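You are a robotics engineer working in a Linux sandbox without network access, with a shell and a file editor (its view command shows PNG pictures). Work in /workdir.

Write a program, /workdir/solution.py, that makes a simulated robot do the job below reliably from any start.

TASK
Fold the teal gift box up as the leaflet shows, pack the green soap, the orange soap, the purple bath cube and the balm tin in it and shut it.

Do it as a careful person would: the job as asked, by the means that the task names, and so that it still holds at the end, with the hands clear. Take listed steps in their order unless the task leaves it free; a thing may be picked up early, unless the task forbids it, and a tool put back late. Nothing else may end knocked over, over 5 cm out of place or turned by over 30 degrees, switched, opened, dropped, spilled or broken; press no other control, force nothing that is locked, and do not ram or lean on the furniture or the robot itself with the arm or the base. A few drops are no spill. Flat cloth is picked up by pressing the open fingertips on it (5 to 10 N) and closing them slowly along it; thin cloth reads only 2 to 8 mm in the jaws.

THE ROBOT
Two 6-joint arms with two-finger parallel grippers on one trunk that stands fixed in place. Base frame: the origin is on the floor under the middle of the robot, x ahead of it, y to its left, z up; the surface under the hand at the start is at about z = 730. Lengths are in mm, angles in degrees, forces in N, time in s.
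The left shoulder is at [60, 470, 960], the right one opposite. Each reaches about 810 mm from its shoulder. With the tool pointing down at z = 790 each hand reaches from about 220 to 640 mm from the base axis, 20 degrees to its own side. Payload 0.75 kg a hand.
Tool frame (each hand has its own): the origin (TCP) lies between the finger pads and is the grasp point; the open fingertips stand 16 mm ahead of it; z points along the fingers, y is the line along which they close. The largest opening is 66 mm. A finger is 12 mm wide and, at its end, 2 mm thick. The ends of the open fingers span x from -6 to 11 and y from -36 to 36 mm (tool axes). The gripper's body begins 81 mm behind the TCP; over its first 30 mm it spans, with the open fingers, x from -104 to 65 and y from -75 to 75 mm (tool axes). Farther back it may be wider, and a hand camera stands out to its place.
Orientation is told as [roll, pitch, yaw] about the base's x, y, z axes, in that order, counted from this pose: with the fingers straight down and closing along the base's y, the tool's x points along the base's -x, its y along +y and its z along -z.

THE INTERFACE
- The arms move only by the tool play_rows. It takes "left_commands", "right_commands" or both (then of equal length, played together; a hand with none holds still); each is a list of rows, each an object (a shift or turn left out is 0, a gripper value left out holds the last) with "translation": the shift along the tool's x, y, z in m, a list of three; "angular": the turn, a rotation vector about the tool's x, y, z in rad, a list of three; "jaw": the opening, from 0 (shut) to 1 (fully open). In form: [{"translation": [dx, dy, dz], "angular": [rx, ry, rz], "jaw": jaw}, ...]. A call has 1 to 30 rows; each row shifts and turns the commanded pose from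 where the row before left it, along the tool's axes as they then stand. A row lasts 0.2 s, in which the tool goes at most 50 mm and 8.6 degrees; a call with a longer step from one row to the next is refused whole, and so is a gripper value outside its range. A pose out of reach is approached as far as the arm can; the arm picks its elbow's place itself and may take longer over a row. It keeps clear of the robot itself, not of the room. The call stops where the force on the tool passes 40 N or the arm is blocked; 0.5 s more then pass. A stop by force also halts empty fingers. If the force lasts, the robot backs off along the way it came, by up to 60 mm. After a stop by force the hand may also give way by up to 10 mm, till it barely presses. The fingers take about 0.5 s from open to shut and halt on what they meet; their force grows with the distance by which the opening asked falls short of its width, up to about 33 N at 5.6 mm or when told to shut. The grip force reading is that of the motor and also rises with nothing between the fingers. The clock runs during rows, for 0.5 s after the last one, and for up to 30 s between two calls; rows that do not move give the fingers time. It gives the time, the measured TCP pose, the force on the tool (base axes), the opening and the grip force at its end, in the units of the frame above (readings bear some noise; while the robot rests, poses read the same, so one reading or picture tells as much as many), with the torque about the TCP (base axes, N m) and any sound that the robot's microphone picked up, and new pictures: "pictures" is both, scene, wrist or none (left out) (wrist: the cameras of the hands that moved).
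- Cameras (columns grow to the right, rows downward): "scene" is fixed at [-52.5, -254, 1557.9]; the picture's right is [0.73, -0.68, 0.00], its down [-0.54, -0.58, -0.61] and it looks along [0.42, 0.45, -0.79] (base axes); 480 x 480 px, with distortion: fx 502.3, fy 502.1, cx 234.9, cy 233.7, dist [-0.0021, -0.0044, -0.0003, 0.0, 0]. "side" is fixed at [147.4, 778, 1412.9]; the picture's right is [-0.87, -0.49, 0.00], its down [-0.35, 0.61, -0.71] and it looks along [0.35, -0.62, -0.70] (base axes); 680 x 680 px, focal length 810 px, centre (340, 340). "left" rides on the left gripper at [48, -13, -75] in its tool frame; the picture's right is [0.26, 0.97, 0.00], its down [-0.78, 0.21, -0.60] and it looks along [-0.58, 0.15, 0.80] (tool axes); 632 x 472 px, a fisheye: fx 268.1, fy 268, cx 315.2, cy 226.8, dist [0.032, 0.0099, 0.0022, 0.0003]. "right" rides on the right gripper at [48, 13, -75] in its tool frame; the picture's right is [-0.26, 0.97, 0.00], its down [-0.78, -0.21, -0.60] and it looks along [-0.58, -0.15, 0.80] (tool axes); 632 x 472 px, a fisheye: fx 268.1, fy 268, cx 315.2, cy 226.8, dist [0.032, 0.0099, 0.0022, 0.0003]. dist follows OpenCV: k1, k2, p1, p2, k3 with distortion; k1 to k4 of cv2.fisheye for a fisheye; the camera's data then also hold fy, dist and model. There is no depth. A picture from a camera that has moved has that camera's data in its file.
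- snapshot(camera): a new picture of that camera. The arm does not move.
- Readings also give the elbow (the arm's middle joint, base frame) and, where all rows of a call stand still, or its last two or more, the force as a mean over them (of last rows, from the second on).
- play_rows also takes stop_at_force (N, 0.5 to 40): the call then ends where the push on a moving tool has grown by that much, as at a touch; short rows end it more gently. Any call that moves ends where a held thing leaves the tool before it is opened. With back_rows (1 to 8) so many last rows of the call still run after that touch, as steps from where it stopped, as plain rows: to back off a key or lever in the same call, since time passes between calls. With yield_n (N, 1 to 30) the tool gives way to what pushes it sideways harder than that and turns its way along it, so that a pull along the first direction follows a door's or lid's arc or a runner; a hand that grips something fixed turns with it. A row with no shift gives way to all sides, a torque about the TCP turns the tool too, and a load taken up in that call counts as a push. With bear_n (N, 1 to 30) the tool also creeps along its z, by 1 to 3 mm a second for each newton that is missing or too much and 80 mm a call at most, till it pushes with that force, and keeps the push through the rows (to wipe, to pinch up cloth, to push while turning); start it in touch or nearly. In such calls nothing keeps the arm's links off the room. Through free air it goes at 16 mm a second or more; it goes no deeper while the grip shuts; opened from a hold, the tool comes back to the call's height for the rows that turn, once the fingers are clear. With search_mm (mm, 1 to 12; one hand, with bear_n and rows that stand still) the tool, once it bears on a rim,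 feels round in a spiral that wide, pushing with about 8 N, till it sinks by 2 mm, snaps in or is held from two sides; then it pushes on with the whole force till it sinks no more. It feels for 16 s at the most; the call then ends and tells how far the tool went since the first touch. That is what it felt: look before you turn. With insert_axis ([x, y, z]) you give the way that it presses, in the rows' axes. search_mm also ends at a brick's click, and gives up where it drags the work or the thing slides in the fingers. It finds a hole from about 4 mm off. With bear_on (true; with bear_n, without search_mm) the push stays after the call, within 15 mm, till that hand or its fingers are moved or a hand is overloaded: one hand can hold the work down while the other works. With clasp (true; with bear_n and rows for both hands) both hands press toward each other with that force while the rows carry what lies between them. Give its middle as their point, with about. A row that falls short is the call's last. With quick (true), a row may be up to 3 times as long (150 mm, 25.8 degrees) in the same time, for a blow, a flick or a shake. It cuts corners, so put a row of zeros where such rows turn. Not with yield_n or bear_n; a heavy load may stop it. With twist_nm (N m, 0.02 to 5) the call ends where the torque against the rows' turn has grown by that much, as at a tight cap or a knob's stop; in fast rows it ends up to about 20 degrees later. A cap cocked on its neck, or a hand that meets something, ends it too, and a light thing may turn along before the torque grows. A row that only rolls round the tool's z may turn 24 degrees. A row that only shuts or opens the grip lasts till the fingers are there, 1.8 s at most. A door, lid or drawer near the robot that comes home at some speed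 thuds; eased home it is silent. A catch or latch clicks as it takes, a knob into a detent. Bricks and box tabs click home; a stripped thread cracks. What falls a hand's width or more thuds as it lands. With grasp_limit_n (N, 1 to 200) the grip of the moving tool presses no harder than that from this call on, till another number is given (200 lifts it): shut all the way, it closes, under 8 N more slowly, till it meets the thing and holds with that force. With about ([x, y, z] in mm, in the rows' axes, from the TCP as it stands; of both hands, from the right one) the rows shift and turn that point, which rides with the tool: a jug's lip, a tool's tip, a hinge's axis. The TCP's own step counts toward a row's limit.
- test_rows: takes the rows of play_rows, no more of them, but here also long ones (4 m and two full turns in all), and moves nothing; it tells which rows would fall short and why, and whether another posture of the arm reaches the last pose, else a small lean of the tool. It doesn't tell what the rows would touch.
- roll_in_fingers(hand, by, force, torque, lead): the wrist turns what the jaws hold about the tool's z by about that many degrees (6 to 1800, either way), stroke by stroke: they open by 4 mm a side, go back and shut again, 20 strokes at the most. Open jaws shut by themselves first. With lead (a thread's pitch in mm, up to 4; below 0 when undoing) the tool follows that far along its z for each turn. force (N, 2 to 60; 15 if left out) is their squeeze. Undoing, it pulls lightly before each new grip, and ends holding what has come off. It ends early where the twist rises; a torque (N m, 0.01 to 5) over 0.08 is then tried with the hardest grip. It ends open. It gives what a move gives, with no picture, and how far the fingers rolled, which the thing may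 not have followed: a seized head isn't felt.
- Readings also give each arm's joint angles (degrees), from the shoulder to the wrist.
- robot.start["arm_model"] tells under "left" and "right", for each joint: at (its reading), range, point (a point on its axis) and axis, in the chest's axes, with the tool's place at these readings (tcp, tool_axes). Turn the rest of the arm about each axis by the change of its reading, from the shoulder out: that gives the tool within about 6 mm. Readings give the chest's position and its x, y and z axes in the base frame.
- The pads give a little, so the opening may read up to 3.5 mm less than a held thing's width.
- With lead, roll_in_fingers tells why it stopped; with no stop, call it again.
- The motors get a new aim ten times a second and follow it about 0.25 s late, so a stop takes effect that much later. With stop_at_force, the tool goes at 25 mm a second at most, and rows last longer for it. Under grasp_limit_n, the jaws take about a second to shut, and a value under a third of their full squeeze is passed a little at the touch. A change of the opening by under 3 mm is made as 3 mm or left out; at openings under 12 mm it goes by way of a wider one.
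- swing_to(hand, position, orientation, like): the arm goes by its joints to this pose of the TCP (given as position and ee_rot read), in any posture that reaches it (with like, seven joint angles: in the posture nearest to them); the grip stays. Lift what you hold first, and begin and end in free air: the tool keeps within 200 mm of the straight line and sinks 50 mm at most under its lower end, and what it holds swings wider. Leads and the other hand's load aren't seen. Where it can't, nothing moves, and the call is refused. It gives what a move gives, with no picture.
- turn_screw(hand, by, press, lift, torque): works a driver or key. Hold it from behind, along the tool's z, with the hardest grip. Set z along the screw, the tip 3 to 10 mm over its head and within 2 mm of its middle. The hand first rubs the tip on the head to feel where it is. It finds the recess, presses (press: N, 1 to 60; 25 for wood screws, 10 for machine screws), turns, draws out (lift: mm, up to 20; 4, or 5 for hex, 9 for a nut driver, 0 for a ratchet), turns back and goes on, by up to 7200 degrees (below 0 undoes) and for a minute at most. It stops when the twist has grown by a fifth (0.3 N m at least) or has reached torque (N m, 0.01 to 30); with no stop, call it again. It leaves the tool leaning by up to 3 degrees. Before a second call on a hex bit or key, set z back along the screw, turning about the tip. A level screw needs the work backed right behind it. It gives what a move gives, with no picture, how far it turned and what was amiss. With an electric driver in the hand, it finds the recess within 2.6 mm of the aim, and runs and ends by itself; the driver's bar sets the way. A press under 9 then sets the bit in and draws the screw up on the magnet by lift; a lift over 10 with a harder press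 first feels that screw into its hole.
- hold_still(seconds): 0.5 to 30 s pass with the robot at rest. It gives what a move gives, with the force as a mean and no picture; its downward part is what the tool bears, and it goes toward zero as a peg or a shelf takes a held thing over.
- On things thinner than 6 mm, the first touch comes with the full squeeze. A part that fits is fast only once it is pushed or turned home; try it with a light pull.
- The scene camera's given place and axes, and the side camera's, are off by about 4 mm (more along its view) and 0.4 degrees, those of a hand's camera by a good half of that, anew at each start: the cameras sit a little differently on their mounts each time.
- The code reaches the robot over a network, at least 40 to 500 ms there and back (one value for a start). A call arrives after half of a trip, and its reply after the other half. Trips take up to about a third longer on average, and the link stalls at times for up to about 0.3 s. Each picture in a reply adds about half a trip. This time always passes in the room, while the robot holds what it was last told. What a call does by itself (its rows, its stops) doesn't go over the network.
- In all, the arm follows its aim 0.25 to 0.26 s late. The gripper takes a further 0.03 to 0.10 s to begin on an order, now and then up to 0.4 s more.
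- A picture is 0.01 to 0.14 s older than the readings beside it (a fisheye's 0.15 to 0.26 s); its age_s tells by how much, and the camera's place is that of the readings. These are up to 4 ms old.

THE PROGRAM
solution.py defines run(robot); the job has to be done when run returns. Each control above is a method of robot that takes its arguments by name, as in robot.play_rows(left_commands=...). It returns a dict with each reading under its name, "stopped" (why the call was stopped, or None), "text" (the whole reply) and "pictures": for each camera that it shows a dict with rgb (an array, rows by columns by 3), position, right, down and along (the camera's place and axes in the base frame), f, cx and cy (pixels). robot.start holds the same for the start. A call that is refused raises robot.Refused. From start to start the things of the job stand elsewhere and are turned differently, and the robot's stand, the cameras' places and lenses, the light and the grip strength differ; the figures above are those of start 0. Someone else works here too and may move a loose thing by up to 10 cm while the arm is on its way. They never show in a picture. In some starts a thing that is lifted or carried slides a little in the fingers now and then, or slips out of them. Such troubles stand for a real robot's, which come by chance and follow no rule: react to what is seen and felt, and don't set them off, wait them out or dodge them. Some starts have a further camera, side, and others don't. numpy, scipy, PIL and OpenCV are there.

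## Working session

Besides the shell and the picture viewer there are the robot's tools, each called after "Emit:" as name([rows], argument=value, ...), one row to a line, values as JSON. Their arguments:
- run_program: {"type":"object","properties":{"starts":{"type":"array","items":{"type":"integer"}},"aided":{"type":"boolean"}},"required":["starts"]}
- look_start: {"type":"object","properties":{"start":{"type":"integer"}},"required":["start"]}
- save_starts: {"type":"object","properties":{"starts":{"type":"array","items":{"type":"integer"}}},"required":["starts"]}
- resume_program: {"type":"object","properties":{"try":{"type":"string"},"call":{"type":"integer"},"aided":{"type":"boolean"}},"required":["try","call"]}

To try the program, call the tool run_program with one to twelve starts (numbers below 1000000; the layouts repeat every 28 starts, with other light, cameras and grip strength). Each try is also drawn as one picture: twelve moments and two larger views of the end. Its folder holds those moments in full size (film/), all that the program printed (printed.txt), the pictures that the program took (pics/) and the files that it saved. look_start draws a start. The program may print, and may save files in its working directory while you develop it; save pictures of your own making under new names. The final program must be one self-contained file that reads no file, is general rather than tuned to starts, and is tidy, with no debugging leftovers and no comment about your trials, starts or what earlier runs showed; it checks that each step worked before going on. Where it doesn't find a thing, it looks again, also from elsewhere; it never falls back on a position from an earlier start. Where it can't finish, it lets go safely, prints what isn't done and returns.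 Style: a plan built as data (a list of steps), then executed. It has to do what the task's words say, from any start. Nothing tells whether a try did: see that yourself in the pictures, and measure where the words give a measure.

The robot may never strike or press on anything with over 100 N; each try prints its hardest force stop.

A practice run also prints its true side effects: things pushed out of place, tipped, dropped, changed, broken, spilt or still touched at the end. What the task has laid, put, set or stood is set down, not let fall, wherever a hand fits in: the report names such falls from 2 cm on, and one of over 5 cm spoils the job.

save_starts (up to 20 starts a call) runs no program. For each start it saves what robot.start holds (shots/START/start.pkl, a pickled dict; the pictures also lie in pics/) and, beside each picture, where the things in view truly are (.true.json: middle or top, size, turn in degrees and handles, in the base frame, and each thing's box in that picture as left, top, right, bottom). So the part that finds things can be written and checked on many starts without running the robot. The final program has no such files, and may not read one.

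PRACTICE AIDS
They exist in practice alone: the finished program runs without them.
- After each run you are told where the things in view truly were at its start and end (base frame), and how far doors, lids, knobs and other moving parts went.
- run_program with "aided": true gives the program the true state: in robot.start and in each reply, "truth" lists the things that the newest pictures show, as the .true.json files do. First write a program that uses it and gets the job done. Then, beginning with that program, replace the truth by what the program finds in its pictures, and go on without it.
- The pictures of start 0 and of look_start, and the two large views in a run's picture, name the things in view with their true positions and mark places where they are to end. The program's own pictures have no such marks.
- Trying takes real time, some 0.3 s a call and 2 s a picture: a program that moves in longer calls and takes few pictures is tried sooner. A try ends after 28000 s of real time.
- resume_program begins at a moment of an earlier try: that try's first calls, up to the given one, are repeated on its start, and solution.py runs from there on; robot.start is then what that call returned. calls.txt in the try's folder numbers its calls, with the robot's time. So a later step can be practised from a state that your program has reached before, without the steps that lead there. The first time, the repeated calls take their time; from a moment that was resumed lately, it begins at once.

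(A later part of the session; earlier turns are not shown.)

```bash
cd /workdir; cat src/a_geometry.py src/b_blank.py src/e_motion.py
```

```text
import re
import time
from collections import Counter
from functools import partial
from itertools import product

import cv2
import numpy as np
from scipy.spatial.transform import Rotation

X, Y, Z = np.eye(3)
TABLE = 730.0
HANDS = LEFT, RIGHT = "left", "right"


def vec(*values):
    return np.array(values, float)


def norm(v):
    return np.linalg.norm(v, axis=-1)


def sin(degrees):
    return np.sin(np.radians(degrees))


def cos(degrees):
    return np.cos(np.radians(degrees))


def polar(radius, degrees):
    """A point in the plane across the x axis, at an angle from y toward z."""
    return radius * vec(0, cos(degrees), sin(degrees))


def shift(x=0.0, y=0.0, z=0.0):
    pose = np.eye(4)
    pose[:3, 3] = x, y, z
    return pose


def turn(axis, degrees=None, about=None):
    """Rotation about an axis through a point; with no angle, the axis is a rotation vector in degrees."""
    size = float(np.linalg.norm(axis))
    pose = np.eye(4)
    if size < 1e-12:
        return pose
    x, y, z = np.asarray(axis, float) / size
    angle = np.radians(size if degrees is None else degrees)
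    cross = np.array([[0, -z, y], [z, 0, -x], [-y, x, 0]])
    pose[:3, :3] += np.sin(angle) * cross + (1 - np.cos(angle)) * cross @ cross
    if about is not None:
        pose[:3, 3] = about - pose[:3, :3] @ about
    return pose


def frame(axes, origin):
    """Pose from three nearly orthogonal axes and an origin."""
    u, _, v = np.linalg.svd(np.array(axes, float).T)
    pose = shift(*origin)
    pose[:3, :3] = u @ v
    return pose


def inverse(pose):
    out = np.eye(4)
    out[:3, :3] = pose[:3, :3].T
    out[:3, 3] = -pose[:3, :3].T @ pose[:3, 3]
    return out


def apply(pose, points):
    return np.asarray(points, float) @ pose[:3, :3].T + pose[:3, 3]


def difference(a, b):
    """Shift (mm) and rotation vector (degrees) that take pose a to pose b."""
    return b[:3, 3] - a[:3, 3], Rotation.from_matrix(b[:3, :3] @ a[:3, :3].T).as_rotvec(degrees=True)


def displaced(pose, move, spin=(0, 0, 0)):
    return shift(*move) @ turn(spin, about=pose[:3, 3]) @ pose


def line(a, b, step=30.0, swing=6.0):
    """Evenly spaced poses after a, up to b."""
    move, spin = difference(a, b)
    count = int(np.ceil(max(norm(move) / step, norm(spin) / swing, 1e-6)))
    return [displaced(a, move * k / count, spin * k / count) for k in range(1, count + 1)]


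def steps(first, last, size):
    """Evenly spaced values after first, up to last."""
    return np.linspace(first, last, int(np.ceil(max(abs(last - first) / size, 1e-6))) + 1)[1:]


def wrap(degrees):
    return (degrees + 180.0) % 360.0 - 180.0


DOWN = turn(Y, 180)
TIP = shift(3.5, 0, 16)
JOINTS = [0, 1, 3, 4, 5, 6]


def tool(x, y, z, yaw=0.0, lean_x=0.0, lean_y=0.0):
    """Fingertips at a point, pointing down, turned by yaw and with the wrist leaning toward x and y."""
    return shift(x, y, z) @ turn((-lean_y, lean_x, 0)) @ turn(Z, yaw) @ DOWN


class Chain:
    """Kinematics of one arm, from joint angles in degrees to the frame between the fingertips."""

    def __init__(self, model, chest):
        self.at = vec(*model["at"])[JOINTS]
        self.points = np.array(model["point"])[JOINTS] + chest
        self.axes = np.array(model["axis"])[JOINTS]
        self.axes /= norm(self.axes)[:, None]
        self.limits = np.array(model["range"])[JOINTS]
        self.tip = frame(model["tool_axes"], model["tcp"] + chest) @ TIP
        self.shoulder = self.points[1]

    def forward(self, q):
        pose, points, axes = np.eye(4), [], []
        for point, axis, angle in zip(self.points, self.axes, q - self.at):
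            points.append(apply(pose, point))
            axes.append(pose[:3, :3] @ axis)
            pose = pose @ turn(axis, angle, point)
        return pose @ self.tip, np.array(points), np.array(axes)

    def solve(self, goal, q=None):
        """Joint angles for a pose, near q or in the ordinary posture, and what is left of the distance."""
        fresh = q is None
        q = self.seed(goal) if fresh else q.copy()
        for _ in range(25):
            pose, points, axes = self.forward(q)
            move, spin = difference(pose, goal)
            error = np.r_[move, 3.5 * spin]
            if norm(error) < 0.02:
                break
            slope = np.hstack([np.radians(np.cross(axes, pose[:3, 3] - points)), 3.5 * axes]).T
            change = np.linalg.solve(slope.T @ slope + 0.006 * np.eye(6), slope.T @ error)
            q += change * min(1.0, 25.0 / np.abs(change).max())
        if fresh:
            q[5] = wrap(q[5])
        return q, norm(error)

    def seed(self, goal):
        q = vec(self.at[0], 35, 85, 0, 60, 0)
        now = self.forward(q)[0][:3, 3] - self.shoulder
        wanted = apply(goal, (0, 0, -216)) - self.shoulder
        q[0] += self.axes[0, 2] * wrap(np.degrees(np.arctan2(wanted[1], wanted[0]) - np.arctan2(now[1], now[0])))
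        pose, _, axes = self.forward(q)
        q[5] = np.degrees(np.arctan2(np.cross(pose[:3, 0], goal[:3, 0]) @ axes[5], pose[:3, 0] @ goal[:3, 0]))
        return q

    def margin(self, q):
        """Degrees left before the nearest joint limit or the wrist's straight posture."""
        return min((q - self.limits[:, 0]).min(), (self.limits[:, 1] - q).min(), q[4] - 10, q[2] - 16)
CARD = 1.5


def mirrored(outline):
    return [(-x, y) for x, y in outline][::-1]


def symmetric(outline):
    return outline + mirrored(outline)


SIDE = [(91, -57.2), (145, -57.2), (145, 57.2), (91, 57.2)]
BACK_EAR = [(93.7, 57.2), (143.5, 57.2), (143.5, 96), (133.5, 116.3), (93.7, 116.3)]
FRONT_EAR = [(x, -y) for x, y in BACK_EAR][::-1]
WING = [(87.3, 119), (96, 120.5), (105, 126.3), (115, 137), (125, 152.3), (134.5, 170.5), (134.5, 202.5), (87.3, 220.5)]

# The blank laid flat, seen from its inside: x along the base, y toward the lid.
# Each panel has its parent, a point on its crease, the crease's axis and its outline.
PANELS = {
    "base": (None, (0, 0), (1, 0), symmetric([(91, -59.6), (91, 59.6)])),
    "right side": ("base", (91, 0), (0, -1), SIDE),
    "left side": ("base", (-91, 0), (0, 1), mirrored(SIDE)),
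    "right front ear": ("right side", (118, -57.2), (-1, 0), FRONT_EAR),
    "left front ear": ("left side", (-118, -57.2), (-1, 0), mirrored(FRONT_EAR)),
    "right back ear": ("right side", (118, 57.2), (1, 0), BACK_EAR),
    "left back ear": ("left side", (-118, 57.2), (1, 0), mirrored(BACK_EAR)),
    "front wall": ("base", (0, -59.6), (-1, 0), symmetric([(91.5, -113.5), (91.5, -59.6)])),
    "wall top": ("front wall", (0, -113.5), (-1, 0), symmetric([(89, -118.4), (89, -113.5)])),
    "inner wall": ("wall top", (0, -118.4), (-1, 0), symmetric([(86, -171.5), (88.7, -118.4)])),
    "back wall": ("base", (0, 59.6), (1, 0), symmetric([(91, 59.6), (91, 113.5)])),
    "lid": ("back wall", (0, 113.5), (1, 0), symmetric([(87.3, 113.5), (87.3, 225.2)])),
    "lid flap": ("lid", (0, 225.2), (1, 0), symmetric([(83, 225.2), (72, 272)])),
    "right lid wing": ("lid", (87.3, 186.5), (0, -1), WING),
    "left lid wing": ("lid", (-87.3, 186.5), (0, 1), mirrored(WING)),
}
NAMES = list(PANELS)
INDEX = {name: i for i, name in enumerate(NAMES)}
PARENT = [INDEX.get(PANELS[name][0]) for name in NAMES]
# A crease's frame has x along the crease, y toward the panel and z out of the parent's inside face.
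CREASE = [frame([(*axis, 0), (-axis[1], axis[0], 0), Z], (*point, 0)) for _, point, axis, _ in PANELS.values()]

LENGTH = {name: apply(inverse(CREASE[INDEX[name]]), [(x, y, 0) for x, y in PANELS[name][3]])[:, 1].max() for name in NAMES}


def carried_by():
    """For each panel, which creases move it."""
    table = np.eye(len(NAMES), dtype=bool)
    for i in range(1, len(NAMES)):
        table[i] |= table[PARENT[i]]
    return table[:, 1:]


def borders():
    """Per panel its bounding lines; and points along all outlines, with their outward normals and panels."""
    lines = np.zeros((len(NAMES), 8, 3))
    lines[:, :, 2] = -1e3
    points, normals, owners = [], [], []
    for i, name in enumerate(NAMES):
        outline = np.array(PANELS[name][3], float)
        for j, (a, b) in enumerate(zip(outline, np.roll(outline, -1, 0))):
            normal = vec(b[1] - a[1], a[0] - b[0]) / norm(b - a)
            lines[i, j] = *normal, -normal @ a
            count = max(1, int(norm(b - a) / 5))
            for k in range(count):
                x, y = a + (b - a) * (k + 0.5) / count
                if y < -171 and 30 < abs(x) < 71:
                    if not 37 < abs(x) < 64:
                        continue
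                    y -= 2.3
                points.append((x, y, 0))
                normals.append((*normal, 0))
                owners.append(i)
    return lines, np.array(points), np.array(normals), np.array(owners)


CARRIED = carried_by()
BOUNDS, EDGE_POINTS, EDGE_NORMALS, EDGE_OWNERS = borders()


def placed_panels(base, angles):
    """For each panel, the pose that takes flat coordinates to the room."""
    poses = [base]
    for i in range(1, len(NAMES)):
        poses.append(poses[PARENT[i]] @ turn(CREASE[i][:3, 0], angles[i - 1], CREASE[i][:3, 3]))
    return np.array(poses)


def cast(poses, origin, rays, chosen=slice(None)):
    """How far along each ray each panel is met; infinite where it is missed."""
    poses, bounds = poses[chosen], BOUNDS[chosen]
    start = np.einsum("pji,pj->pi", poses[:, :3, :3], origin - poses[:, :3, 3])
    way = rays @ poses[:, :3, :3]
    depth = -start[:, None, 2] / np.where(np.abs(way[..., 2]) < 1e-9, 1e-9, way[..., 2])
    hit = start[:, None, :2] + depth[..., None] * way[..., :2]
    outside = (hit @ bounds[:, :, :2].transpose(0, 2, 1) + bounds[:, None, :, 2]).max(2)
    return np.where((outside < 0) & (depth > 0), depth, np.inf)


def edge_points(poses):
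    return np.einsum("nij,nj->ni", poses[EDGE_OWNERS, :3, :3], EDGE_POINTS) + poses[EDGE_OWNERS, :3, 3]
OPEN = 66.0
FRICTION = vec(0.15, 0.52, 0.33, 0.13, 0.23, 0.16)  # Degrees by which each unloaded joint trails its command.
STIFFNESS = vec(2.4, 4.6, 4.0, 0.7, 1.1, 0.3)  # N m per degree

# Points of the gripper's rail and of its camera parts; below PLATFORM_TOP they keep beyond PLATFORM_EDGE.
BULK = np.array([(x, y, -h) for spans in (((-36, 28), (-77, 77), (92, 128)), ((-124, -36), (-25, 25), (110, 160)),
                                          ((20, 63), (-29, 29), (82, 112)))
                 for x, y, h in product(*(np.linspace(a, b, (b - a) // 12 + 2) for a, b in spans))])
PLATFORM_EDGE, PLATFORM_TOP = 186.0, 842.0
PARKED = {LEFT: tool(330, 430, 930), RIGHT: tool(310, -290, 930)}
OTHER = {LEFT: RIGHT, RIGHT: LEFT}


def hand_points(width):
    """Points of the gripper and along its fingers' edges, without their tips."""
    return np.vstack([BULK, [(x, sign * (width / 2 + y), -h) for h in range(14, 68, 3) for sign in (1, -1)
                             for x in (-4.8 - 0.35 * h, 4.8 + 0.21 * h) for y in (0, 2.7 + 0.4 * h)]])


class Failed(Exception):
    """A step could not be done."""


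class Arm:
    """One arm's readings and the command that it was last given."""

    def __init__(self, name, start):
        self.name = name
        self.chain = Chain(start["arm_model"][name], vec(*start["chest position"]))
        self.read(start)
        self.forget(0.75)
        self.sight = Picture(start["pictures"][name])
        self.mount = self.given_mount = inverse(self.reading) @ self.sight.pose
        self.mount_matches = 30

    def read(self, reply):
        def value(key):
            return np.array(reply[f"{self.name}_{key}"], float)

        tool = shift(*value("position"))
        tool[:3, :3] = Rotation.from_euler("xyz", value("ee_rot"), degrees=True).as_matrix()
        self.reading = tool @ DOWN @ TIP
        self.q = self.chain.solve(self.reading, value("joint angles")[JOINTS])[0]
        self.width, self.grip, self.force = float(value("width")), float(value("grip_force")), value("contact_force")

    def sag(self, q):
        """Degrees by which each joint has to be led against the weight that it bears."""
        tip, points, axes = self.chain.forward(q)
        wrist, hand = (np.cross(axes, point - points)[:, 2] / 1000 for point in (points[4], tip[:3, 3]))
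        return wrist * (0, 2.68, 1.2, 0, 0, 0) + hand * (0, 0, 0, 1.84, 0.53, 0)

    def relax(self):
        self.aim, self.way = self.q.copy(), np.zeros(6)
        self.push, self.finger, self.jaw = np.zeros(3), 0.0, None

    def forget(self, sagged=0.25):
        """After a stop the robot goes on from about where the arm is."""
        self.relax()
        self.command, self.lessons = self.chain.forward(self.q + sagged * self.sag(self.q))[0], 0

    def row(self, q, jaw, push, finger):
        """The row that brings the joints to q, leading each by its friction and by its share of the push."""
        self.way = np.clip(self.way + (q - self.aim) / 0.08, -1, 1)
        self.aim, self.finger = q, finger
        self.push = self.push + (push - self.push) * min(1.0, 9.0 / (norm(push - self.push) + 1e-9))
        tip, points, axes = self.chain.forward(q)
        torque = np.cross(axes, apply(tip, Y * finger) - points) @ self.push / 1000
        way, sag = self.way.copy(), self.sag(q)
        way[1] = max(way[1], min(0.0, -1 - self.push[2] / 5))
        lead = sag + way * (FRICTION - (0, 0.46 * sag[1], 0, 0, 0, 0)) + torque / STIFFNESS
        wanted = self.chain.forward(q + lead)[0] @ inverse(TIP)
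        last = self.command @ inverse(TIP)
        move, spin = difference(last, wanted)
        share = min(1.0, 49.0 / (norm(move) + 1e-9), 8.5 / (norm(spin) + 1e-9))
        self.command = displaced(last, share * move, share * spin) @ TIP
        row = {"translation": list(share * move @ last[:3, :3] / 1000),
               "angular": list(np.radians(share * spin @ last[:3, :3]))}
        if jaw is not None and jaw != self.jaw:
            row["jaw"], self.jaw = float(np.clip(jaw / OPEN, 0, 1)), jaw
        return row

    def learn(self):
        """Refines what the robot's command is taken to be, from where the arm has come to rest in free air."""
        move, spin = difference(self.chain.forward(self.aim)[0], self.reading)
        self.lessons += 1
        gain = 0.8 / self.lessons
        self.command = displaced(self.command, max(gain, 0.35) * move.clip(-8 * gain - 2, 8 * gain + 2),
                                 max(0.7 * gain, 0.15) * spin.clip(-1, 1))


class Rig:
    """The robot with what is known about the room."""

    def __init__(self, robot):
        self.robot = robot
        self.arms = {hand: Arm(hand, robot.start) for hand in HANDS}
        self.world = World({hand: arm.chain for hand, arm in self.arms.items()})
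        self.fixed_cameras = [name for name in robot.start["pictures"] if name not in HANDS]
        self.clearance, self.share, self.clicks, self.troubled = None, 0.0, 0, False
        self.packed, self.places, self.handed_over, self.stances = set(), {}, None, Counter()
        for hand, arm in self.arms.items():
            self.check_mount(hand, arm.sight)
            arm.sight.hide_fingers(arm.mount, OPEN)

    def check_mount(self, hand, picture):
        arm = self.arms[hand]
        if arm.width > OPEN - 1 and arm.mount_matches < 44:
            mount, matches = fit_mount(picture, arm.given_mount, arm.width)
            if matches > arm.mount_matches:
                arm.mount, arm.mount_matches = mount, matches

    def tip(self, hand):
        return self.world.tip(hand, self.arms[hand].q)

    def goal(self, hand):
        return self.world.tip(hand, self.arms[hand].aim)

    def call(self, control, **arguments):
        reply = getattr(self.robot, control)(**arguments)
        self.clicks += str(reply.get("heard")).count("click")
        if control != "snapshot":
            for hand, arm in self.arms.items():
                before = arm.q
                arm.read(reply)
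                self.world.arm_moved(hand, norm(arm.q - before))
        return reply

    def play(self, hand, postures, jaw=None, hold=0, push=(0, 0, 0), finger=0.0, **options):
        """Runs through joint postures; tells whether the run came to its end.

        The push is a force that the tips are to exert, at the place finger along their closing line.
        The jaws' opening and the push are given for all postures or for each.
        A run that is stopped while it pushes on purpose, or because card left the jaws, is taken up again.
        """
        arm, pushes = self.arms[hand], np.broadcast_to(push, (len(postures), 3))
        rows = list(zip(postures, jaw if np.ndim(jaw) else [jaw] * len(postures), pushes))
        rows += rows[-1:] * hold
        stops, share = 0, 1.0
        while rows:
            commands = [arm.row(q, opening, share * force, finger) for q, opening, force in rows[:30]]
            reply = self.call("play_rows", **{hand + "_commands": commands}, **options)
            if any("out of reach" in key for key in reply):
                arm.forget()
                return False
            if not reply["stopped"]:
                rows = rows[30:]
                continue
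            stops += 1
            emptied = "left the tool" in reply["stopped"]
            self.recover(hand)
            if stops > 3 or not (emptied or pushes.any()):
                return False
            row = re.search(r"row (\d+)", reply["stopped"])
            rows = rows[max(0, min(int(row[1]), len(rows)) - 2) if row else 0:]
            share *= 1.0 if emptied else 0.6
        return True

    def recover(self, hand):
        """A stop ends all commands, so a hand that was holding the work down takes that up again."""
        for name, arm in self.arms.items():
            aim, push, finger = arm.aim, arm.push, arm.finger
            arm.forget()
            if name != hand and push.any():
                self.call("play_rows", **{name + "_commands": [arm.row(aim, None, push, finger) for _ in range(3)]})

    def release(self, hand, opening):
        """Opens the jaws where they stand, and makes sure of it."""
        for _ in range(3):
            self.stay(hand, jaw=opening, hold=1, grasp_limit_n=200)
            if self.arms[hand].width > opening - 4:
                return
            self.arms[hand].jaw = None
        raise Failed(f"the {hand} jaws don't open")

    def reach(self, hand, poses, q=None):
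        """Joint postures along poses, as far as the arm can take them."""
        found = []
        for pose in poses:
            q, miss = self.world.joints(hand, pose, q)
            bulk = apply(pose, BULK)
            cramped = ((bulk[:, 0] < PLATFORM_EDGE) & (bulk[:, 2] < PLATFORM_TOP)).any()
            if miss > 0.5 or cramped or self.arms[hand].chain.margin(q) < 1.2:
                break
            found.append(q)
        return found

    def postures(self, hand, poses, q=None):
        found = self.reach(hand, poses, q)
        if len(found) < len(poses):
            raise Failed(f"a pose is out of the {hand} arm's reach")
        return found

    def effort(self, hand, poses, spare=0.0):
        """How awkward it is to go to the first of these poses and through the rest; infinite if it can't be done."""
        arm, found = self.arms[hand], self.reach(hand, poses)
        if len(found) < len(poses) or min(map(arm.chain.margin, found)) < spare:
            return np.inf
        tight = max(0.0, 9 - min(map(arm.chain.margin, found)))
        return np.abs(np.diff(found, axis=0)).sum() + 0.1 * np.abs(found[0] - arm.aim).sum() + 15 * tight

    def easiest(self, hand, options, poses):
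        """Of options, each with its own cost, the one whose poses suit the arm best."""
        efforts = {option: cost + self.effort(hand, poses(option)) for option, cost in options.items()}
        if not np.isfinite(min(efforts.values())):
            raise Failed(f"the work is out of the {hand} arm's reach")
        return min(efforts, key=efforts.get)

    def follow(self, hand, poses, **options):
        """Runs through poses; fails if the arm is stopped on its way."""
        if not self.play(hand, self.postures(hand, poses, self.arms[hand].aim), **options):
            raise Failed(f"the {hand} arm was stopped")

    def move(self, hand, pose, step=30.0, swing=6.0, **options):
        self.follow(hand, line(self.goal(hand), pose, step, swing), **options)

    def check_place(self, hand, within=9.0):
        if norm((self.tip(hand) - self.goal(hand))[:3, 3]) > within:
            self.arms[hand].lessons = 0
            raise Failed(f"the {hand} hand is held off its place")

    def stay(self, hand, hold=2, **options):
        self.play(hand, [self.arms[hand].aim], hold=hold, **options)

    def wait(self, seconds):
        self.call("hold_still", seconds=seconds)

    def sweep(self, hand, start, end):
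        """Joint postures straight from one to another, spaced to fit the rows' limits."""
        chain = self.arms[hand].chain
        count = int(np.abs(end - start).max() / 8) + 1
        while True:
            postures = [start + (end - start) * k / count for k in range(count + 1)]
            poses = [chain.forward(q)[0] for q in postures]
            if all(norm(move) < 42 and norm(spin) < 8 for move, spin in map(difference, poses, poses[1:])):
                return postures[1:]
            count += 1 + count // 10

    def lifted(self, hand, q, level):
        """The posture q, with the fingertips raised to a level if they are below it."""
        pose = self.world.tip(hand, q)
        return (self.reach(hand, [shift(z=level - pose[2, 3]) @ pose], q) or [q])[0] if pose[2, 3] < level else q

    def cross(self, hand, pose, height, jaw):
        """Goes up to a height over the table, across to a place above the pose and down to it."""
        arm, here = self.arms[hand], self.goal(hand)
        rise, fall = (line(end, shift(z=max(0, TABLE + height - end[2, 3])) @ end) for end in (here, pose))
        rise = self.reach(hand, rise, arm.aim) or [arm.aim]
        last = self.postures(hand, [pose])
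        fall = last + self.reach(hand, fall, last[0])
        level = min(self.world.tip(hand, q)[2, 3] for q in (rise[-1], fall[-1]))
        postures = rise + [self.lifted(hand, q, level) for q in self.sweep(hand, rise[-1], fall[-1])] + fall[::-1]
        if not self.play(hand, postures, jaw=[None] * len(rise) + [jaw] * (len(postures) - len(rise)), hold=1):
            raise Failed(f"the {hand} arm was stopped on its way")
        arm.learn()

    def park(self, hand):
        if norm(self.goal(hand)[:3, 3] - PARKED[hand][:3, 3]) > 30:
            self.cross(hand, PARKED[hand], max(130, self.world.height() + 50) if hand == LEFT else 130, OPEN)

    def travel(self, hand, pose, height=100.0, jaw=None):
        """Crosses over to a pose; the other hand gets out of the way first, unless it is holding the work."""
        if not self.arms[OTHER[hand]].push.any():
            self.park(OTHER[hand])
        self.cross(hand, pose, height, jaw)

    def withdraw(self, hand, back=0.0, height=120.0):
        """Eases off, draws the fingers back along themselves and lifts them, as far as the arm can."""
        here = self.goal(hand)
        out = shift(z=3) @ here @ shift(z=-back)
        poses = line(here, shift(z=3) @ here, 1.5) + line(shift(z=3) @ here, out, 15)
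        poses += line(out, shift(z=max(0, TABLE + height - out[2, 3])) @ out)
        self.play(hand, self.reach(hand, poses, self.arms[hand].aim))

    def picture(self, hand):
        """A picture from the hand once it has come to rest; the picture's place renews the readings."""
        arm = self.arms[hand]
        time.sleep(0.3)
        picture = Picture(self.call("snapshot", camera=hand)["pictures"][hand])
        arm.reading = picture.pose @ inverse(arm.given_mount)
        arm.q = arm.chain.solve(arm.reading, arm.q)[0]
        self.check_mount(hand, picture)
        picture.hide_fingers(arm.mount, arm.width)
        return picture

    def fixed_views(self):
        pictures = [Picture(self.call("snapshot", camera=name)["pictures"][name]) for name in self.fixed_cameras]
        return [(picture, picture.pose) for picture in pictures]

    def view(self, hand):
        """A picture from the hand, with the camera's true pose."""
        picture = self.picture(hand)
        return picture, self.tip(hand) @ self.arms[hand].mount

    def look(self, hand, earlier=None):
        """Measures the box from where the hand is; gives the view, or None if the box isn't found in it."""
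        arm, picture = self.arms[hand], self.picture(hand)
        self.share = self.world.observe(hand, arm.q, arm.mount, picture, earlier)
        return (picture, self.tip(hand) @ arm.mount) if self.share >= FOUND else None

    def settle(self, hand, target, within=2.5, look=False):
        """Brings the tips through free air to target(), which is worked out anew after a look."""
        arm = self.arms[hand]
        for attempt in range(3):
            self.move(hand, target(), step=10, hold=2)
            if look and attempt == 0:
                self.look(hand)
            self.check_place(hand)
            arm.learn()
            if norm((self.tip(hand) - target())[:3, 3]) < within:
                return
```

```bash
cd /workdir; cat src/g_handling.py src/z_plan.py src/f_survey.py
```

```text
SIDES = ("right side", "left side")
LEANS = {(flip, pitch): 14 * abs(pitch) for flip in (0, 180) for pitch in (0, 13, -13, 20, -20)}

# Where the box's middle has to lie for each kind of work: the best place, the ranges of x and y,
# and points in the box's frame where a hand needs room on the table.
STATIONS = {
    "sides": ((422, 235), (400, 448), (170, 340), [(165, 0), (-165, 0)]),
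    "ears": ((352, 210), (335, 402), (185, 280), [(-55, -185), (74, -185)]),
    "front": ((342, 198), (325, 358), (175, 218), [(-50, -165), (0, -165)]),
    "wings": ((425, 175), (400, 465), (110, 260), [(160, 186), (0, 292)]),
    "packing": ((340, 115), (324, 362), (100, 190), [(-70, -70)]),
    "shutting": ((342, 185), (325, 360), (168, 205), [(-70, -70)]),
}


def over(y, z, flip, pitch=0.0, roll=0.0, opening=0.0):
    """In a crease's frame: jaws that close across the crease, the inner finger's tip at y and z."""
    return shift(0, y, z) @ turn(X, roll) @ shift(y=opening / 2) @ turn(Y, pitch) @ turn(Z, flip) @ DOWN


def camera_over(point, height, yaw=0.0, lean=0.0):
    return shift(*point[:2], TABLE + height) @ turn(Z, yaw) @ tool(48, 0, 0, 0, 0, lean)


def hover(rig, hand, point, height, yaw=0.0, lean=0.0):
    """Takes the hand's camera to a height over a point, or as near to it as the arm can."""
    shoulder = rig.arms[hand].chain.shoulder[:2]
    for nearer in np.arange(0, 0.6, 0.04):
        pose = camera_over(point + nearer * (shoulder + (330, 0) - point), height, yaw, lean)
        if rig.reach(hand, [pose]):
            return rig.travel(hand, pose, height, jaw=OPEN)
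    raise Failed(f"the {hand} camera can't be taken there")


def best_view(rig, height, used):
    """The left hand's pose at a height from which its camera would tell most about the box."""
    world, arm, options = rig.world, rig.arms[LEFT], []
    vaguest = max(NAMES[1:], key=world.spread)
    focus = edge_points(world.panels())[EDGE_OWNERS == INDEX[vaguest]].mean(0)
    for x, y, yaw in product((-80, 0, 80), (-60, 20, 100, 180), (-90, 0, 90)):
        point = apply(world.box(), (x, y, 0))
        pose = camera_over(point, height, yaw)
        for q in rig.reach(LEFT, [pose]):
            count, spreads = world.foresee(LEFT, q, arm.mount, arm.sight)
            cost = spreads[ANGLES].clip(1.5).sum() + 200 / (count + 1) + 0.004 * np.abs(q - arm.aim).sum()
            cost += 0.006 * max(norm(point - focus), 120) * (world.spread(vaguest) > 5)
            options.append((cost + 10 * sum(np.abs(q - other).max() < 20 for other in used), pose))
    if not options:
        raise Failed("the left camera can't be taken over the box")
    return min(options, key=lambda option: option[0])[1]


def inspect(rig):
    """Measures the box from above, from as many places as it takes to be sure of it.

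    Where it isn't found, looks again from higher up and searches more widely.
    """
    world, used, misses, view, earlier, found = rig.world, [], 0, None, None, 0
    while len(used) < 4 + misses and misses < 4:
        height = min(max(160, world.height() + 40) + 30 * misses, 260)
        rig.travel(LEFT, best_view(rig, height, used), height, jaw=OPEN)
        used.append(rig.arms[LEFT].aim)
        before, seen = world.belief(), rig.look(LEFT, earlier)
        if seen:
            view, earlier, found = seen, earlier or before, found + 1
            if rig.share >= (SURE if found == 1 else 0.72) and set(world.unsure()) <= {"wall top"}:
                break
        elif not view:
            world.loosen(*((8, 3), (25, 8), (35, 15), (35, 15))[misses])
            world.doubt(8, *(panel for panel in NAMES[1:] if world.spread(panel) > 2))
            misses += 1
    if not view:
        raise Failed("the box isn't found")
    return view


def approach(rig, hand, pose, jaw, height=100.0):
    """Takes the hand to pose() and looks from there; a box that isn't as expected is searched for first."""
    rig.world.loosen(1.5, 0.5)
    rig.travel(hand, pose(), height, jaw)
    if not rig.look(hand) and hand == LEFT and not rig.arms[RIGHT].push.any():
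        rig.world.loosen(9, 3)
        inspect(rig)
        rig.travel(hand, pose(), height, jaw)
        rig.look(hand)


def hold(rig, hand, place, press, above=42.0, height=100.0):
    """Holds the box down with the shut fingertips at a place in its frame."""
    world = rig.world
    approach(rig, hand, lambda: world.box() @ shift(z=above) @ place, OPEN, height)
    rig.stay(hand, jaw=0, hold=0, grasp_limit_n=200)
    rig.settle(hand, lambda: world.box() @ shift(z=8) @ place)
    rig.move(hand, world.box() @ place, step=4, push=-2 * Z, hold=1)
    rig.stay(hand, push=-press * Z)


def grip_card(rig, hand, force=200):
    rig.stay(hand, jaw=0, hold=0 if force > 30 else 3, grasp_limit_n=force)
    if rig.arms[hand].width > 5:
        raise Failed("the jaws didn't shut on the card")


def pinch(rig, panel, flip, pitch=0.0):
    """Straddles a raised panel, scoops it upright and grips it; gives the grip's pose in the crease's frame."""
    world, length = rig.world, LENGTH[panel]

    def straddle():
        """The panel's free edge, the fingertips' height, and the inner fingertip's place and the opening."""
        _, out, top = polar(length, max(world.angle(panel), 12))
        low = max(3.0, top - 21 + 1.5 * (54 - length) / 2)
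        foot = out * low / top
        opening = np.clip(abs(out - foot) + 14, 24, OPEN)
        return top, low, (out + foot - opening) / 2, opening

    def above():
        top, _, inner, opening = straddle()
        return world.crease(panel) @ over(inner, top + 25, flip, pitch, 0, opening)

    def around():
        _, low, inner, opening = straddle()
        return world.crease(panel) @ over(inner, low, flip, pitch, 0, opening)

    approach(rig, LEFT, above, straddle()[3], max(100, world.height() + 30))
    rig.move(LEFT, above(), jaw=straddle()[3], grasp_limit_n=200)
    rig.settle(LEFT, around, look=world.angle(panel) < 60)
    crease, angle, depth = world.crease(panel), max(world.angle(panel), 12), straddle()[0] - straddle()[1]
    poses, jaws = [], []
    for a in [angle] * 2 + list(steps(angle, 85, 6)) if angle < 80 else []:
        _, out, top = polar(length, a)
        gap = depth * cos(a) / sin(a)
        poses.append(crease @ over(out - gap, top - depth, flip, pitch, 0, gap))
        jaws.append(max(0.0, gap - 3))
    grip = over(0, length - depth, flip, pitch)
    rig.follow(LEFT, poses + [crease @ grip] * 2, jaw=jaws + [0, 0], push=[-3 * Z] * len(poses) + [0 * Z] * 2)
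    grip_card(rig, LEFT)
    return grip


def on_table(points, places):
    """Points of the box's frame as complex numbers, with the box at each of the places."""
    return (points[:, :2] @ (1, 1j)) * np.exp(1j * np.radians(places[..., 2:])) + (places[..., :2] @ (1, 1j))[..., None]


def crowding(rig, points, places):
    """By how many mm points of the box's frame come too near to other things, with the box at each of the places."""
    flat = on_table(points, places)
    cells = (np.stack([flat.real, flat.imag], -1) - GRID[0, 0]) / CELL
    room = sample(rig.clearance, cells[..., ::-1].clip(0, vec(*rig.clearance.shape[::-1]) - 1))
    room = np.where(points[:, 2] > 10, np.minimum(room, flat.real - 170), room)
    return np.maximum(0, 14 - room.min(-1))


def footprint(rig):
    return edge_points(placed_panels(np.eye(4), rig.world.x[ANGLES]))[::6]


def better_place(rig, station):
    """Where the box should be moved for a kind of work, or None if it lies well enough."""
    best, xs, ys, needed = STATIONS[station]
    points = np.vstack([footprint(rig), [(x, y, 0) for x, y in needed]])
    places = np.array([(x, y, 0) for x in np.linspace(xs[0] + 12, xs[1] - 10, 4) for y in np.arange(ys[0] + 10, ys[1] - 5, 5)])
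    crowded = crowding(rig, points, places)
    choice = (6 * crowded + norm(places[:, :2] - best)).argmin()
    now = rig.world.x[BOX]
    inside = xs[0] < now[0] < xs[1] and ys[0] < now[1] < ys[1] and abs(wrap(now[2])) < 6
    near = norm(now[:2] - places[choice, :2]) < 14 or not (station == "packing" or rig.troubled)
    return None if inside and near and crowding(rig, points, now[None])[0] < crowded[choice] + 9 else places[choice]


def strain(rig, points):
    """By how many mm points on the table, as complex numbers, lie beyond where the left hand works with ease."""
    distance = abs(points - rig.arms[LEFT].chain.shoulder[:2] @ (1, 1j))
    return np.maximum.reduce([distance - 565, 270 - distance, 262 - points.real]).clip(0)


def free_way(rig, goal, handle):
    """Poses that take the box to a place past the other things, with its point handle well within the arm's reach."""
    start, middle = rig.world.x[BOX], 48j
    share, ways, detours = np.linspace(0, 1, 41), [], []
    first, last = (place[0] + 1j * place[1] + middle * np.exp(1j * np.radians(place[2])) for place in (start, goal))
    spin = wrap(goal[2] - start[2])
    for spin in [spin] + [spin - 360 * np.sign(spin)] * int(abs(spin) > 140):
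        for timing in ((0, 1), (0.3, 1), (0, 0.7), (0.3, 0.7)):
            yaw = start[2] + np.interp(share, timing, (0, spin))
            for bow in (x + 1j * y for x in range(-120, 121, 20) for y in range(-120, 121, 30)):
                centre = first + (last - first) * share + bow * np.minimum(1, 1.3 * sin(180 * share))
                centre = centre - middle * np.exp(1j * np.radians(yaw))
                ways.append(np.stack([centre.real, centre.imag, yaw], 1))
                detours.append(abs(bow) + 10 * (timing != (0, 1)))
    ways = np.array(ways)
    crowded = crowding(rig, footprint(rig), ways[:, ::2])
    strained = strain(rig, on_table(handle[None], ways)).max((1, 2))
    way = ways[(crowded.max(1) + 2 * crowded.mean(1) + strained + 0.03 * np.array(detours)).argmin()]
    progress = np.r_[0, np.cumsum(norm(np.diff(way, axis=0) * (1, 1, 3)) + 1e-6)]
    return [lying(*(np.interp(done, progress, part) for part in way.T)) for done in steps(0, progress[-1], 12)]


def carry(rig, goal):
    """Takes the box by a raised side and slides it toward a place."""
    world = rig.world
    side = SIDES[0] if world.angle(SIDES[0]) > 60 else max(SIDES, key=world.angle)
    crease, before = CREASE[INDEX[side]], world.angle(side)
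    way = [world.box()] + free_way(rig, goal, crease[:3, 3])

    def merit(lean):
        poses = [way[0] @ crease @ over(40 * cos(before), 3, *lean)] + [pose @ crease @ over(0, 33, *lean) for pose in way]
        found = rig.reach(LEFT, poses)
        return len(found) - 0.01 * LEANS[lean] + 0.03 * min([*map(rig.arms[LEFT].chain.margin, found), 20])

    grip = crease @ pinch(rig, side, *max(LEANS, key=merit))
    way = [shift(z=1.5) @ pose @ grip for pose in free_way(rig, goal, crease[:3, 3])]
    rig.play(LEFT, rig.reach(LEFT, way, rig.arms[LEFT].aim), hold=1)
    world.put(rig.tip(LEFT) @ inverse(grip), 7, 3)
    world.attempt(side, max(before, 48), 8 if before < 70 else 2)
    rig.release(LEFT, OPEN if before < 70 else 26)
    rig.withdraw(LEFT, height=max(120, world.height() + 30))


def make_room(rig, station):
    """Brings the box to where a kind of work can be done, unless it is there."""
    for _ in range(4):
        goal, rig.troubled = better_place(rig, station), False
        if goal is None:
            return
        carry(rig, goal)
        inspect(rig)
    raise Failed("the box doesn't stay where it is put")


def slide(rig, move):
    """Drags the flat blank along with the fingertips pressed on it."""
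    world, place = rig.world, tool(0, 45, CARD / 2, -rig.world.x[2])
    hold(rig, LEFT, place, 9)
    rig.move(LEFT, shift(*move) @ rig.goal(LEFT), step=12, push=-9 * Z, hold=1)
    world.put(rig.tip(LEFT) @ inverse(place), 9, 3)
    rig.withdraw(LEFT)


def survey(rig):
    """Finds the blank, learns the left arm's errors from it and maps what else stands on the table."""
    world = rig.world
    for hand in HANDS:
        rig.cross(hand, PARKED[hand], 200, OPEN)
    views = rig.fixed_views()
    seen, place = find_blank(views)
    if seen < 0.6:
        hover(rig, LEFT, vec(400, 220), 270)
        seen, place = find_blank(views + [rig.view(LEFT)])
    if seen < 0.5:
        raise Failed("the blank isn't found")
    world.put(lying(*place), 0, 0)
    rig.places = {item: find_item(views, item)[1] for item in ITEMS}
    for offset, height, yaw, lean in (((0, 40), 170, 0, 0), ((-20, 0), 120, 80, 15), ((20, 90), 120, -80, -15)):
        hover(rig, LEFT, apply(world.box(), (*offset, 0))[:2], height, yaw, lean)
        views.append(rig.look(LEFT) or inspect(rig))
    rig.clearance = map_clearance(views, world.box(), rig.places.values())


def acquaint_right(rig):
    """Learns the right arm's errors from a few looks at the box."""
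    for place in (tool(0, -260, 170, 90, -10, -20), tool(-60, -250, 120, 45, -10, -25), tool(-40, -220, 100, 0, -15, -25)):
        rig.travel(RIGHT, rig.world.box() @ place, 150, jaw=OPEN)
        rig.look(RIGHT)
def at_least(angle, *panels):
    return lambda rig: all(rig.world.angle(panel) >= angle and panel not in rig.world.unsure() for panel in panels)


def build_plan():
    """The steps in their order: what each is, its stroke with arguments, its check, and how many strokes it may take."""
    ears, last_ear = ("right back ear", "right front ear", "left back ear"), ("left front ear",)
    return [
        ("find the blank", survey, (), lambda rig: rig.clearance is not None, 2),
        ("lift a side", lift_a_side, (), lambda rig: max(map(rig.world.angle, SIDES)) >= LIFTED, 12),
        *((f"stand up the {side}", stand_up, (side, 86, "sides"), at_least(81, side), 12) for side in SIDES),
        ("turn in three ears", turn_ears, (ears, -55), at_least(76, *ears), 4),
        ("turn in the last ear", turn_ears, (last_ear, 74), at_least(76, *last_ear), 4),
        ("roll the front wall over and lock it", fold_front, (), lambda rig: bool(rig.world.locked), 18),
        *((f"stand up the {wing}", stand_up, (wing, 91, "wings"), at_least(87.5, wing), 14)
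          for wing in ("right lid wing", "left lid wing")),
        ("stand up the lid flap", stand_up, ("lid flap", 55, "wings"), at_least(43, "lid flap"), 12),
        ("raise the back wall", raise_back, (), at_least(25, "back wall"), 3),
        *((f"pack the {item}", pack, (item,), lambda rig, item=item: item in rig.packed, 9) for item in SLOTS),
        ("shut the lid", shut_lid, (), at_least(84, "lid", "back wall"), 5),
    ]


def let_go(rig):
    """Opens any jaws that are down at the work and lifts them clear; a hand that holds the work down goes last."""
    for hand, arm in sorted(rig.arms.items(), key=lambda item: norm(item[1].push)):
        if rig.tip(hand)[2, 3] < TABLE + 150:
            arm.relax()
            rig.stay(hand, jaw=min(OPEN, arm.width + 18), hold=2, grasp_limit_n=200)
            rig.withdraw(hand, 25, 160)


def regain(rig):
    """After a stroke that went wrong: lets go, clears the hands away, the upper one first, and measures the box anew."""
    let_go(rig)
    for hand in sorted(HANDS, key=lambda hand: -rig.tip(hand)[2, 3]):
        rig.park(hand)
    if rig.clearance is not None:
        rig.troubled = True
        rig.world.loosen(8, 3)
        inspect(rig)


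def carry_out(rig, name, stroke, arguments, done, tries):
    """Repeats a step's stroke until its check holds; tells whether it does."""
    upset = False
    for left in range(tries, -1, -1):
        try:
            if upset:
                regain(rig)
            upset = False
            if done(rig):
                return True
            if left:
                stroke(rig, *arguments)
        except (Failed, rig.robot.Refused) as trouble:
            print(f"{name}: {trouble}")
            upset = True
    return False


def execute(rig, plan):
    for number, step in enumerate(plan):
        if not carry_out(rig, *step):
            let_go(rig)
            print("Not done:", "; ".join(name for name, *_ in plan[number:]))
            return
    print("The box is folded, packed and shut.")


def run(robot):
    execute(Rig(robot), build_plan())
CELL = 4.0
GRID = np.stack(np.meshgrid(np.arange(100, 760, CELL), np.arange(-560, 760, CELL), indexing="ij"), -1)
ITEM_HEIGHT, BOARD = 18.0, 8.0
# Length and width of each thing to be packed.
ITEMS = {"green soap": (50, 33), "orange soap": (50, 33), "purple bath cube": (36, 36), "balm tin": (37, 37)}


def from_above(view, image, z, grid=GRID):
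    """An image of a view (a picture and its camera's pose), laid out on a level grid; 0 outside the picture."""
    picture, camera = view
    local = apply(inverse(camera), np.dstack([grid, np.full(grid.shape[:2], z)]))
    return sample(image, picture.pixels(local)) * picture.shows(local)


def find_blank(views):
    """Place and turn of the flat blank, and how much of its outline was seen."""
    card = np.clip(sum(from_above(view, view[0].card, TABLE) for view in views), -1, 1).astype(np.float32)
    best = (0.0, None)
    for yaw in range(-180, 180, 3):
        inside = np.zeros((151, 151), np.uint8)
        for *_, outline in PANELS.values():
            corners = np.array(outline) @ turn(Z, yaw)[:2, :2].T / CELL + 75
            cv2.fillConvexPoly(inside, corners[:, ::-1].round().astype(np.int32), 1)
        near = cv2.dilate(inside, np.ones((15, 15), np.uint8))
        score = cv2.filter2D(card, -1, (2.0 * inside - near) / near.sum(), borderType=cv2.BORDER_CONSTANT)
        if score.max() > best[0]:
            best = (score.max(), vec(*GRID.reshape(-1, 2)[score.argmax()], yaw))
    return best


def likeness(picture, item):
    """How much each pixel has of an item's colour; reds count by what they have beyond the table's wood."""
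    smooth = cv2.GaussianBlur(picture.rgb, (0, 0), 0.8)
    red, green, blue = np.moveaxis(smooth / (smooth.sum(2, keepdims=True) + 30), 2, 0)
    wood = (picture.card < -0.9) & (red > blue + 0.05)
    ruddy = red - green - (np.median((red - green)[wood]) if wood.sum() > 2000 else 0.05)
    colour = {
        "green soap": np.minimum(green - red + 0.01, 1.5 * (red - blue)) / 0.09,
        "orange soap": np.minimum(ruddy - 0.025, 2 * (green - blue) - 0.14) / 0.1 * (smooth[..., 0] > 70),
        "purple bath cube": np.minimum(blue - green - 0.01, 5 * (red - green + 0.02)) / 0.09,
        "balm tin": (ruddy - 3 * np.maximum(green - blue, 0) - 0.02) / 0.15,
    }[item]
    return np.clip(colour, 0, 1).astype(np.float32)


def find_item(views, item, near=None):
    """How clearly an item stands out at its likeliest place, near a point or within the arms' reach, and that place."""
    total = 0
    for view in views:
        colour = from_above(view, likeness(view[0], item), TABLE + BOARD + ITEM_HEIGHT / 2)
        contrast = cv2.GaussianBlur(colour, (0, 0), 3.0) - cv2.GaussianBlur(colour, (0, 0), 8.0)
        total = total + contrast - 0.5 * cv2.GaussianBlur(colour, (0, 0), 14.0)
    total = total * ((GRID[..., 0] > 215) & (norm(GRID) < 700) if near is None else norm(GRID - near) < 40)
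    return total.max(), GRID.reshape(-1, 2)[total.argmax()]


def map_clearance(views, box, items):
    """For each cell, the distance to the nearest thing that stands on the table."""
    distance = norm(GRID - box[:2, 3])
    bare, odd = np.zeros(GRID.shape[:2], bool), np.zeros(GRID.shape[:2], bool)
    for view in views:
        rgb = cv2.GaussianBlur(view[0].rgb, (0, 0), 1.0)
        warmth = from_above(view, (rgb[..., 0] - rgb[..., 2]) / (rgb[..., 0] + rgb[..., 2] + 10), TABLE)
        card = from_above(view, view[0].card, TABLE)
        ring = (card < -0.9) & (distance < 280)
        if ring.sum() > 200:
            wood = np.median(warmth[ring])
            usual = (warmth > 0.4 * wood) & (warmth < wood + 0.22)
            bare |= (card < -0.9) & usual | (card > 0.9) & (distance < 300)
            odd |= (card < -0.9) & ~usual
    blocked = (odd & ~bare & (GRID[..., 0] > 330)).astype(np.uint8)
    blocked = cv2.morphologyEx(blocked, cv2.MORPH_OPEN, np.ones((5, 5), np.uint8))
    for place in items:
        blocked[norm(GRID - place) < 62] = 1
    blocked[GRID[..., 0] < 110] = 1
    return CELL * (cv2.distanceTransform(1 - blocked, cv2.DIST_L2, 5) - cv2.distanceTransform(blocked, cv2.DIST_L2, 5))
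```

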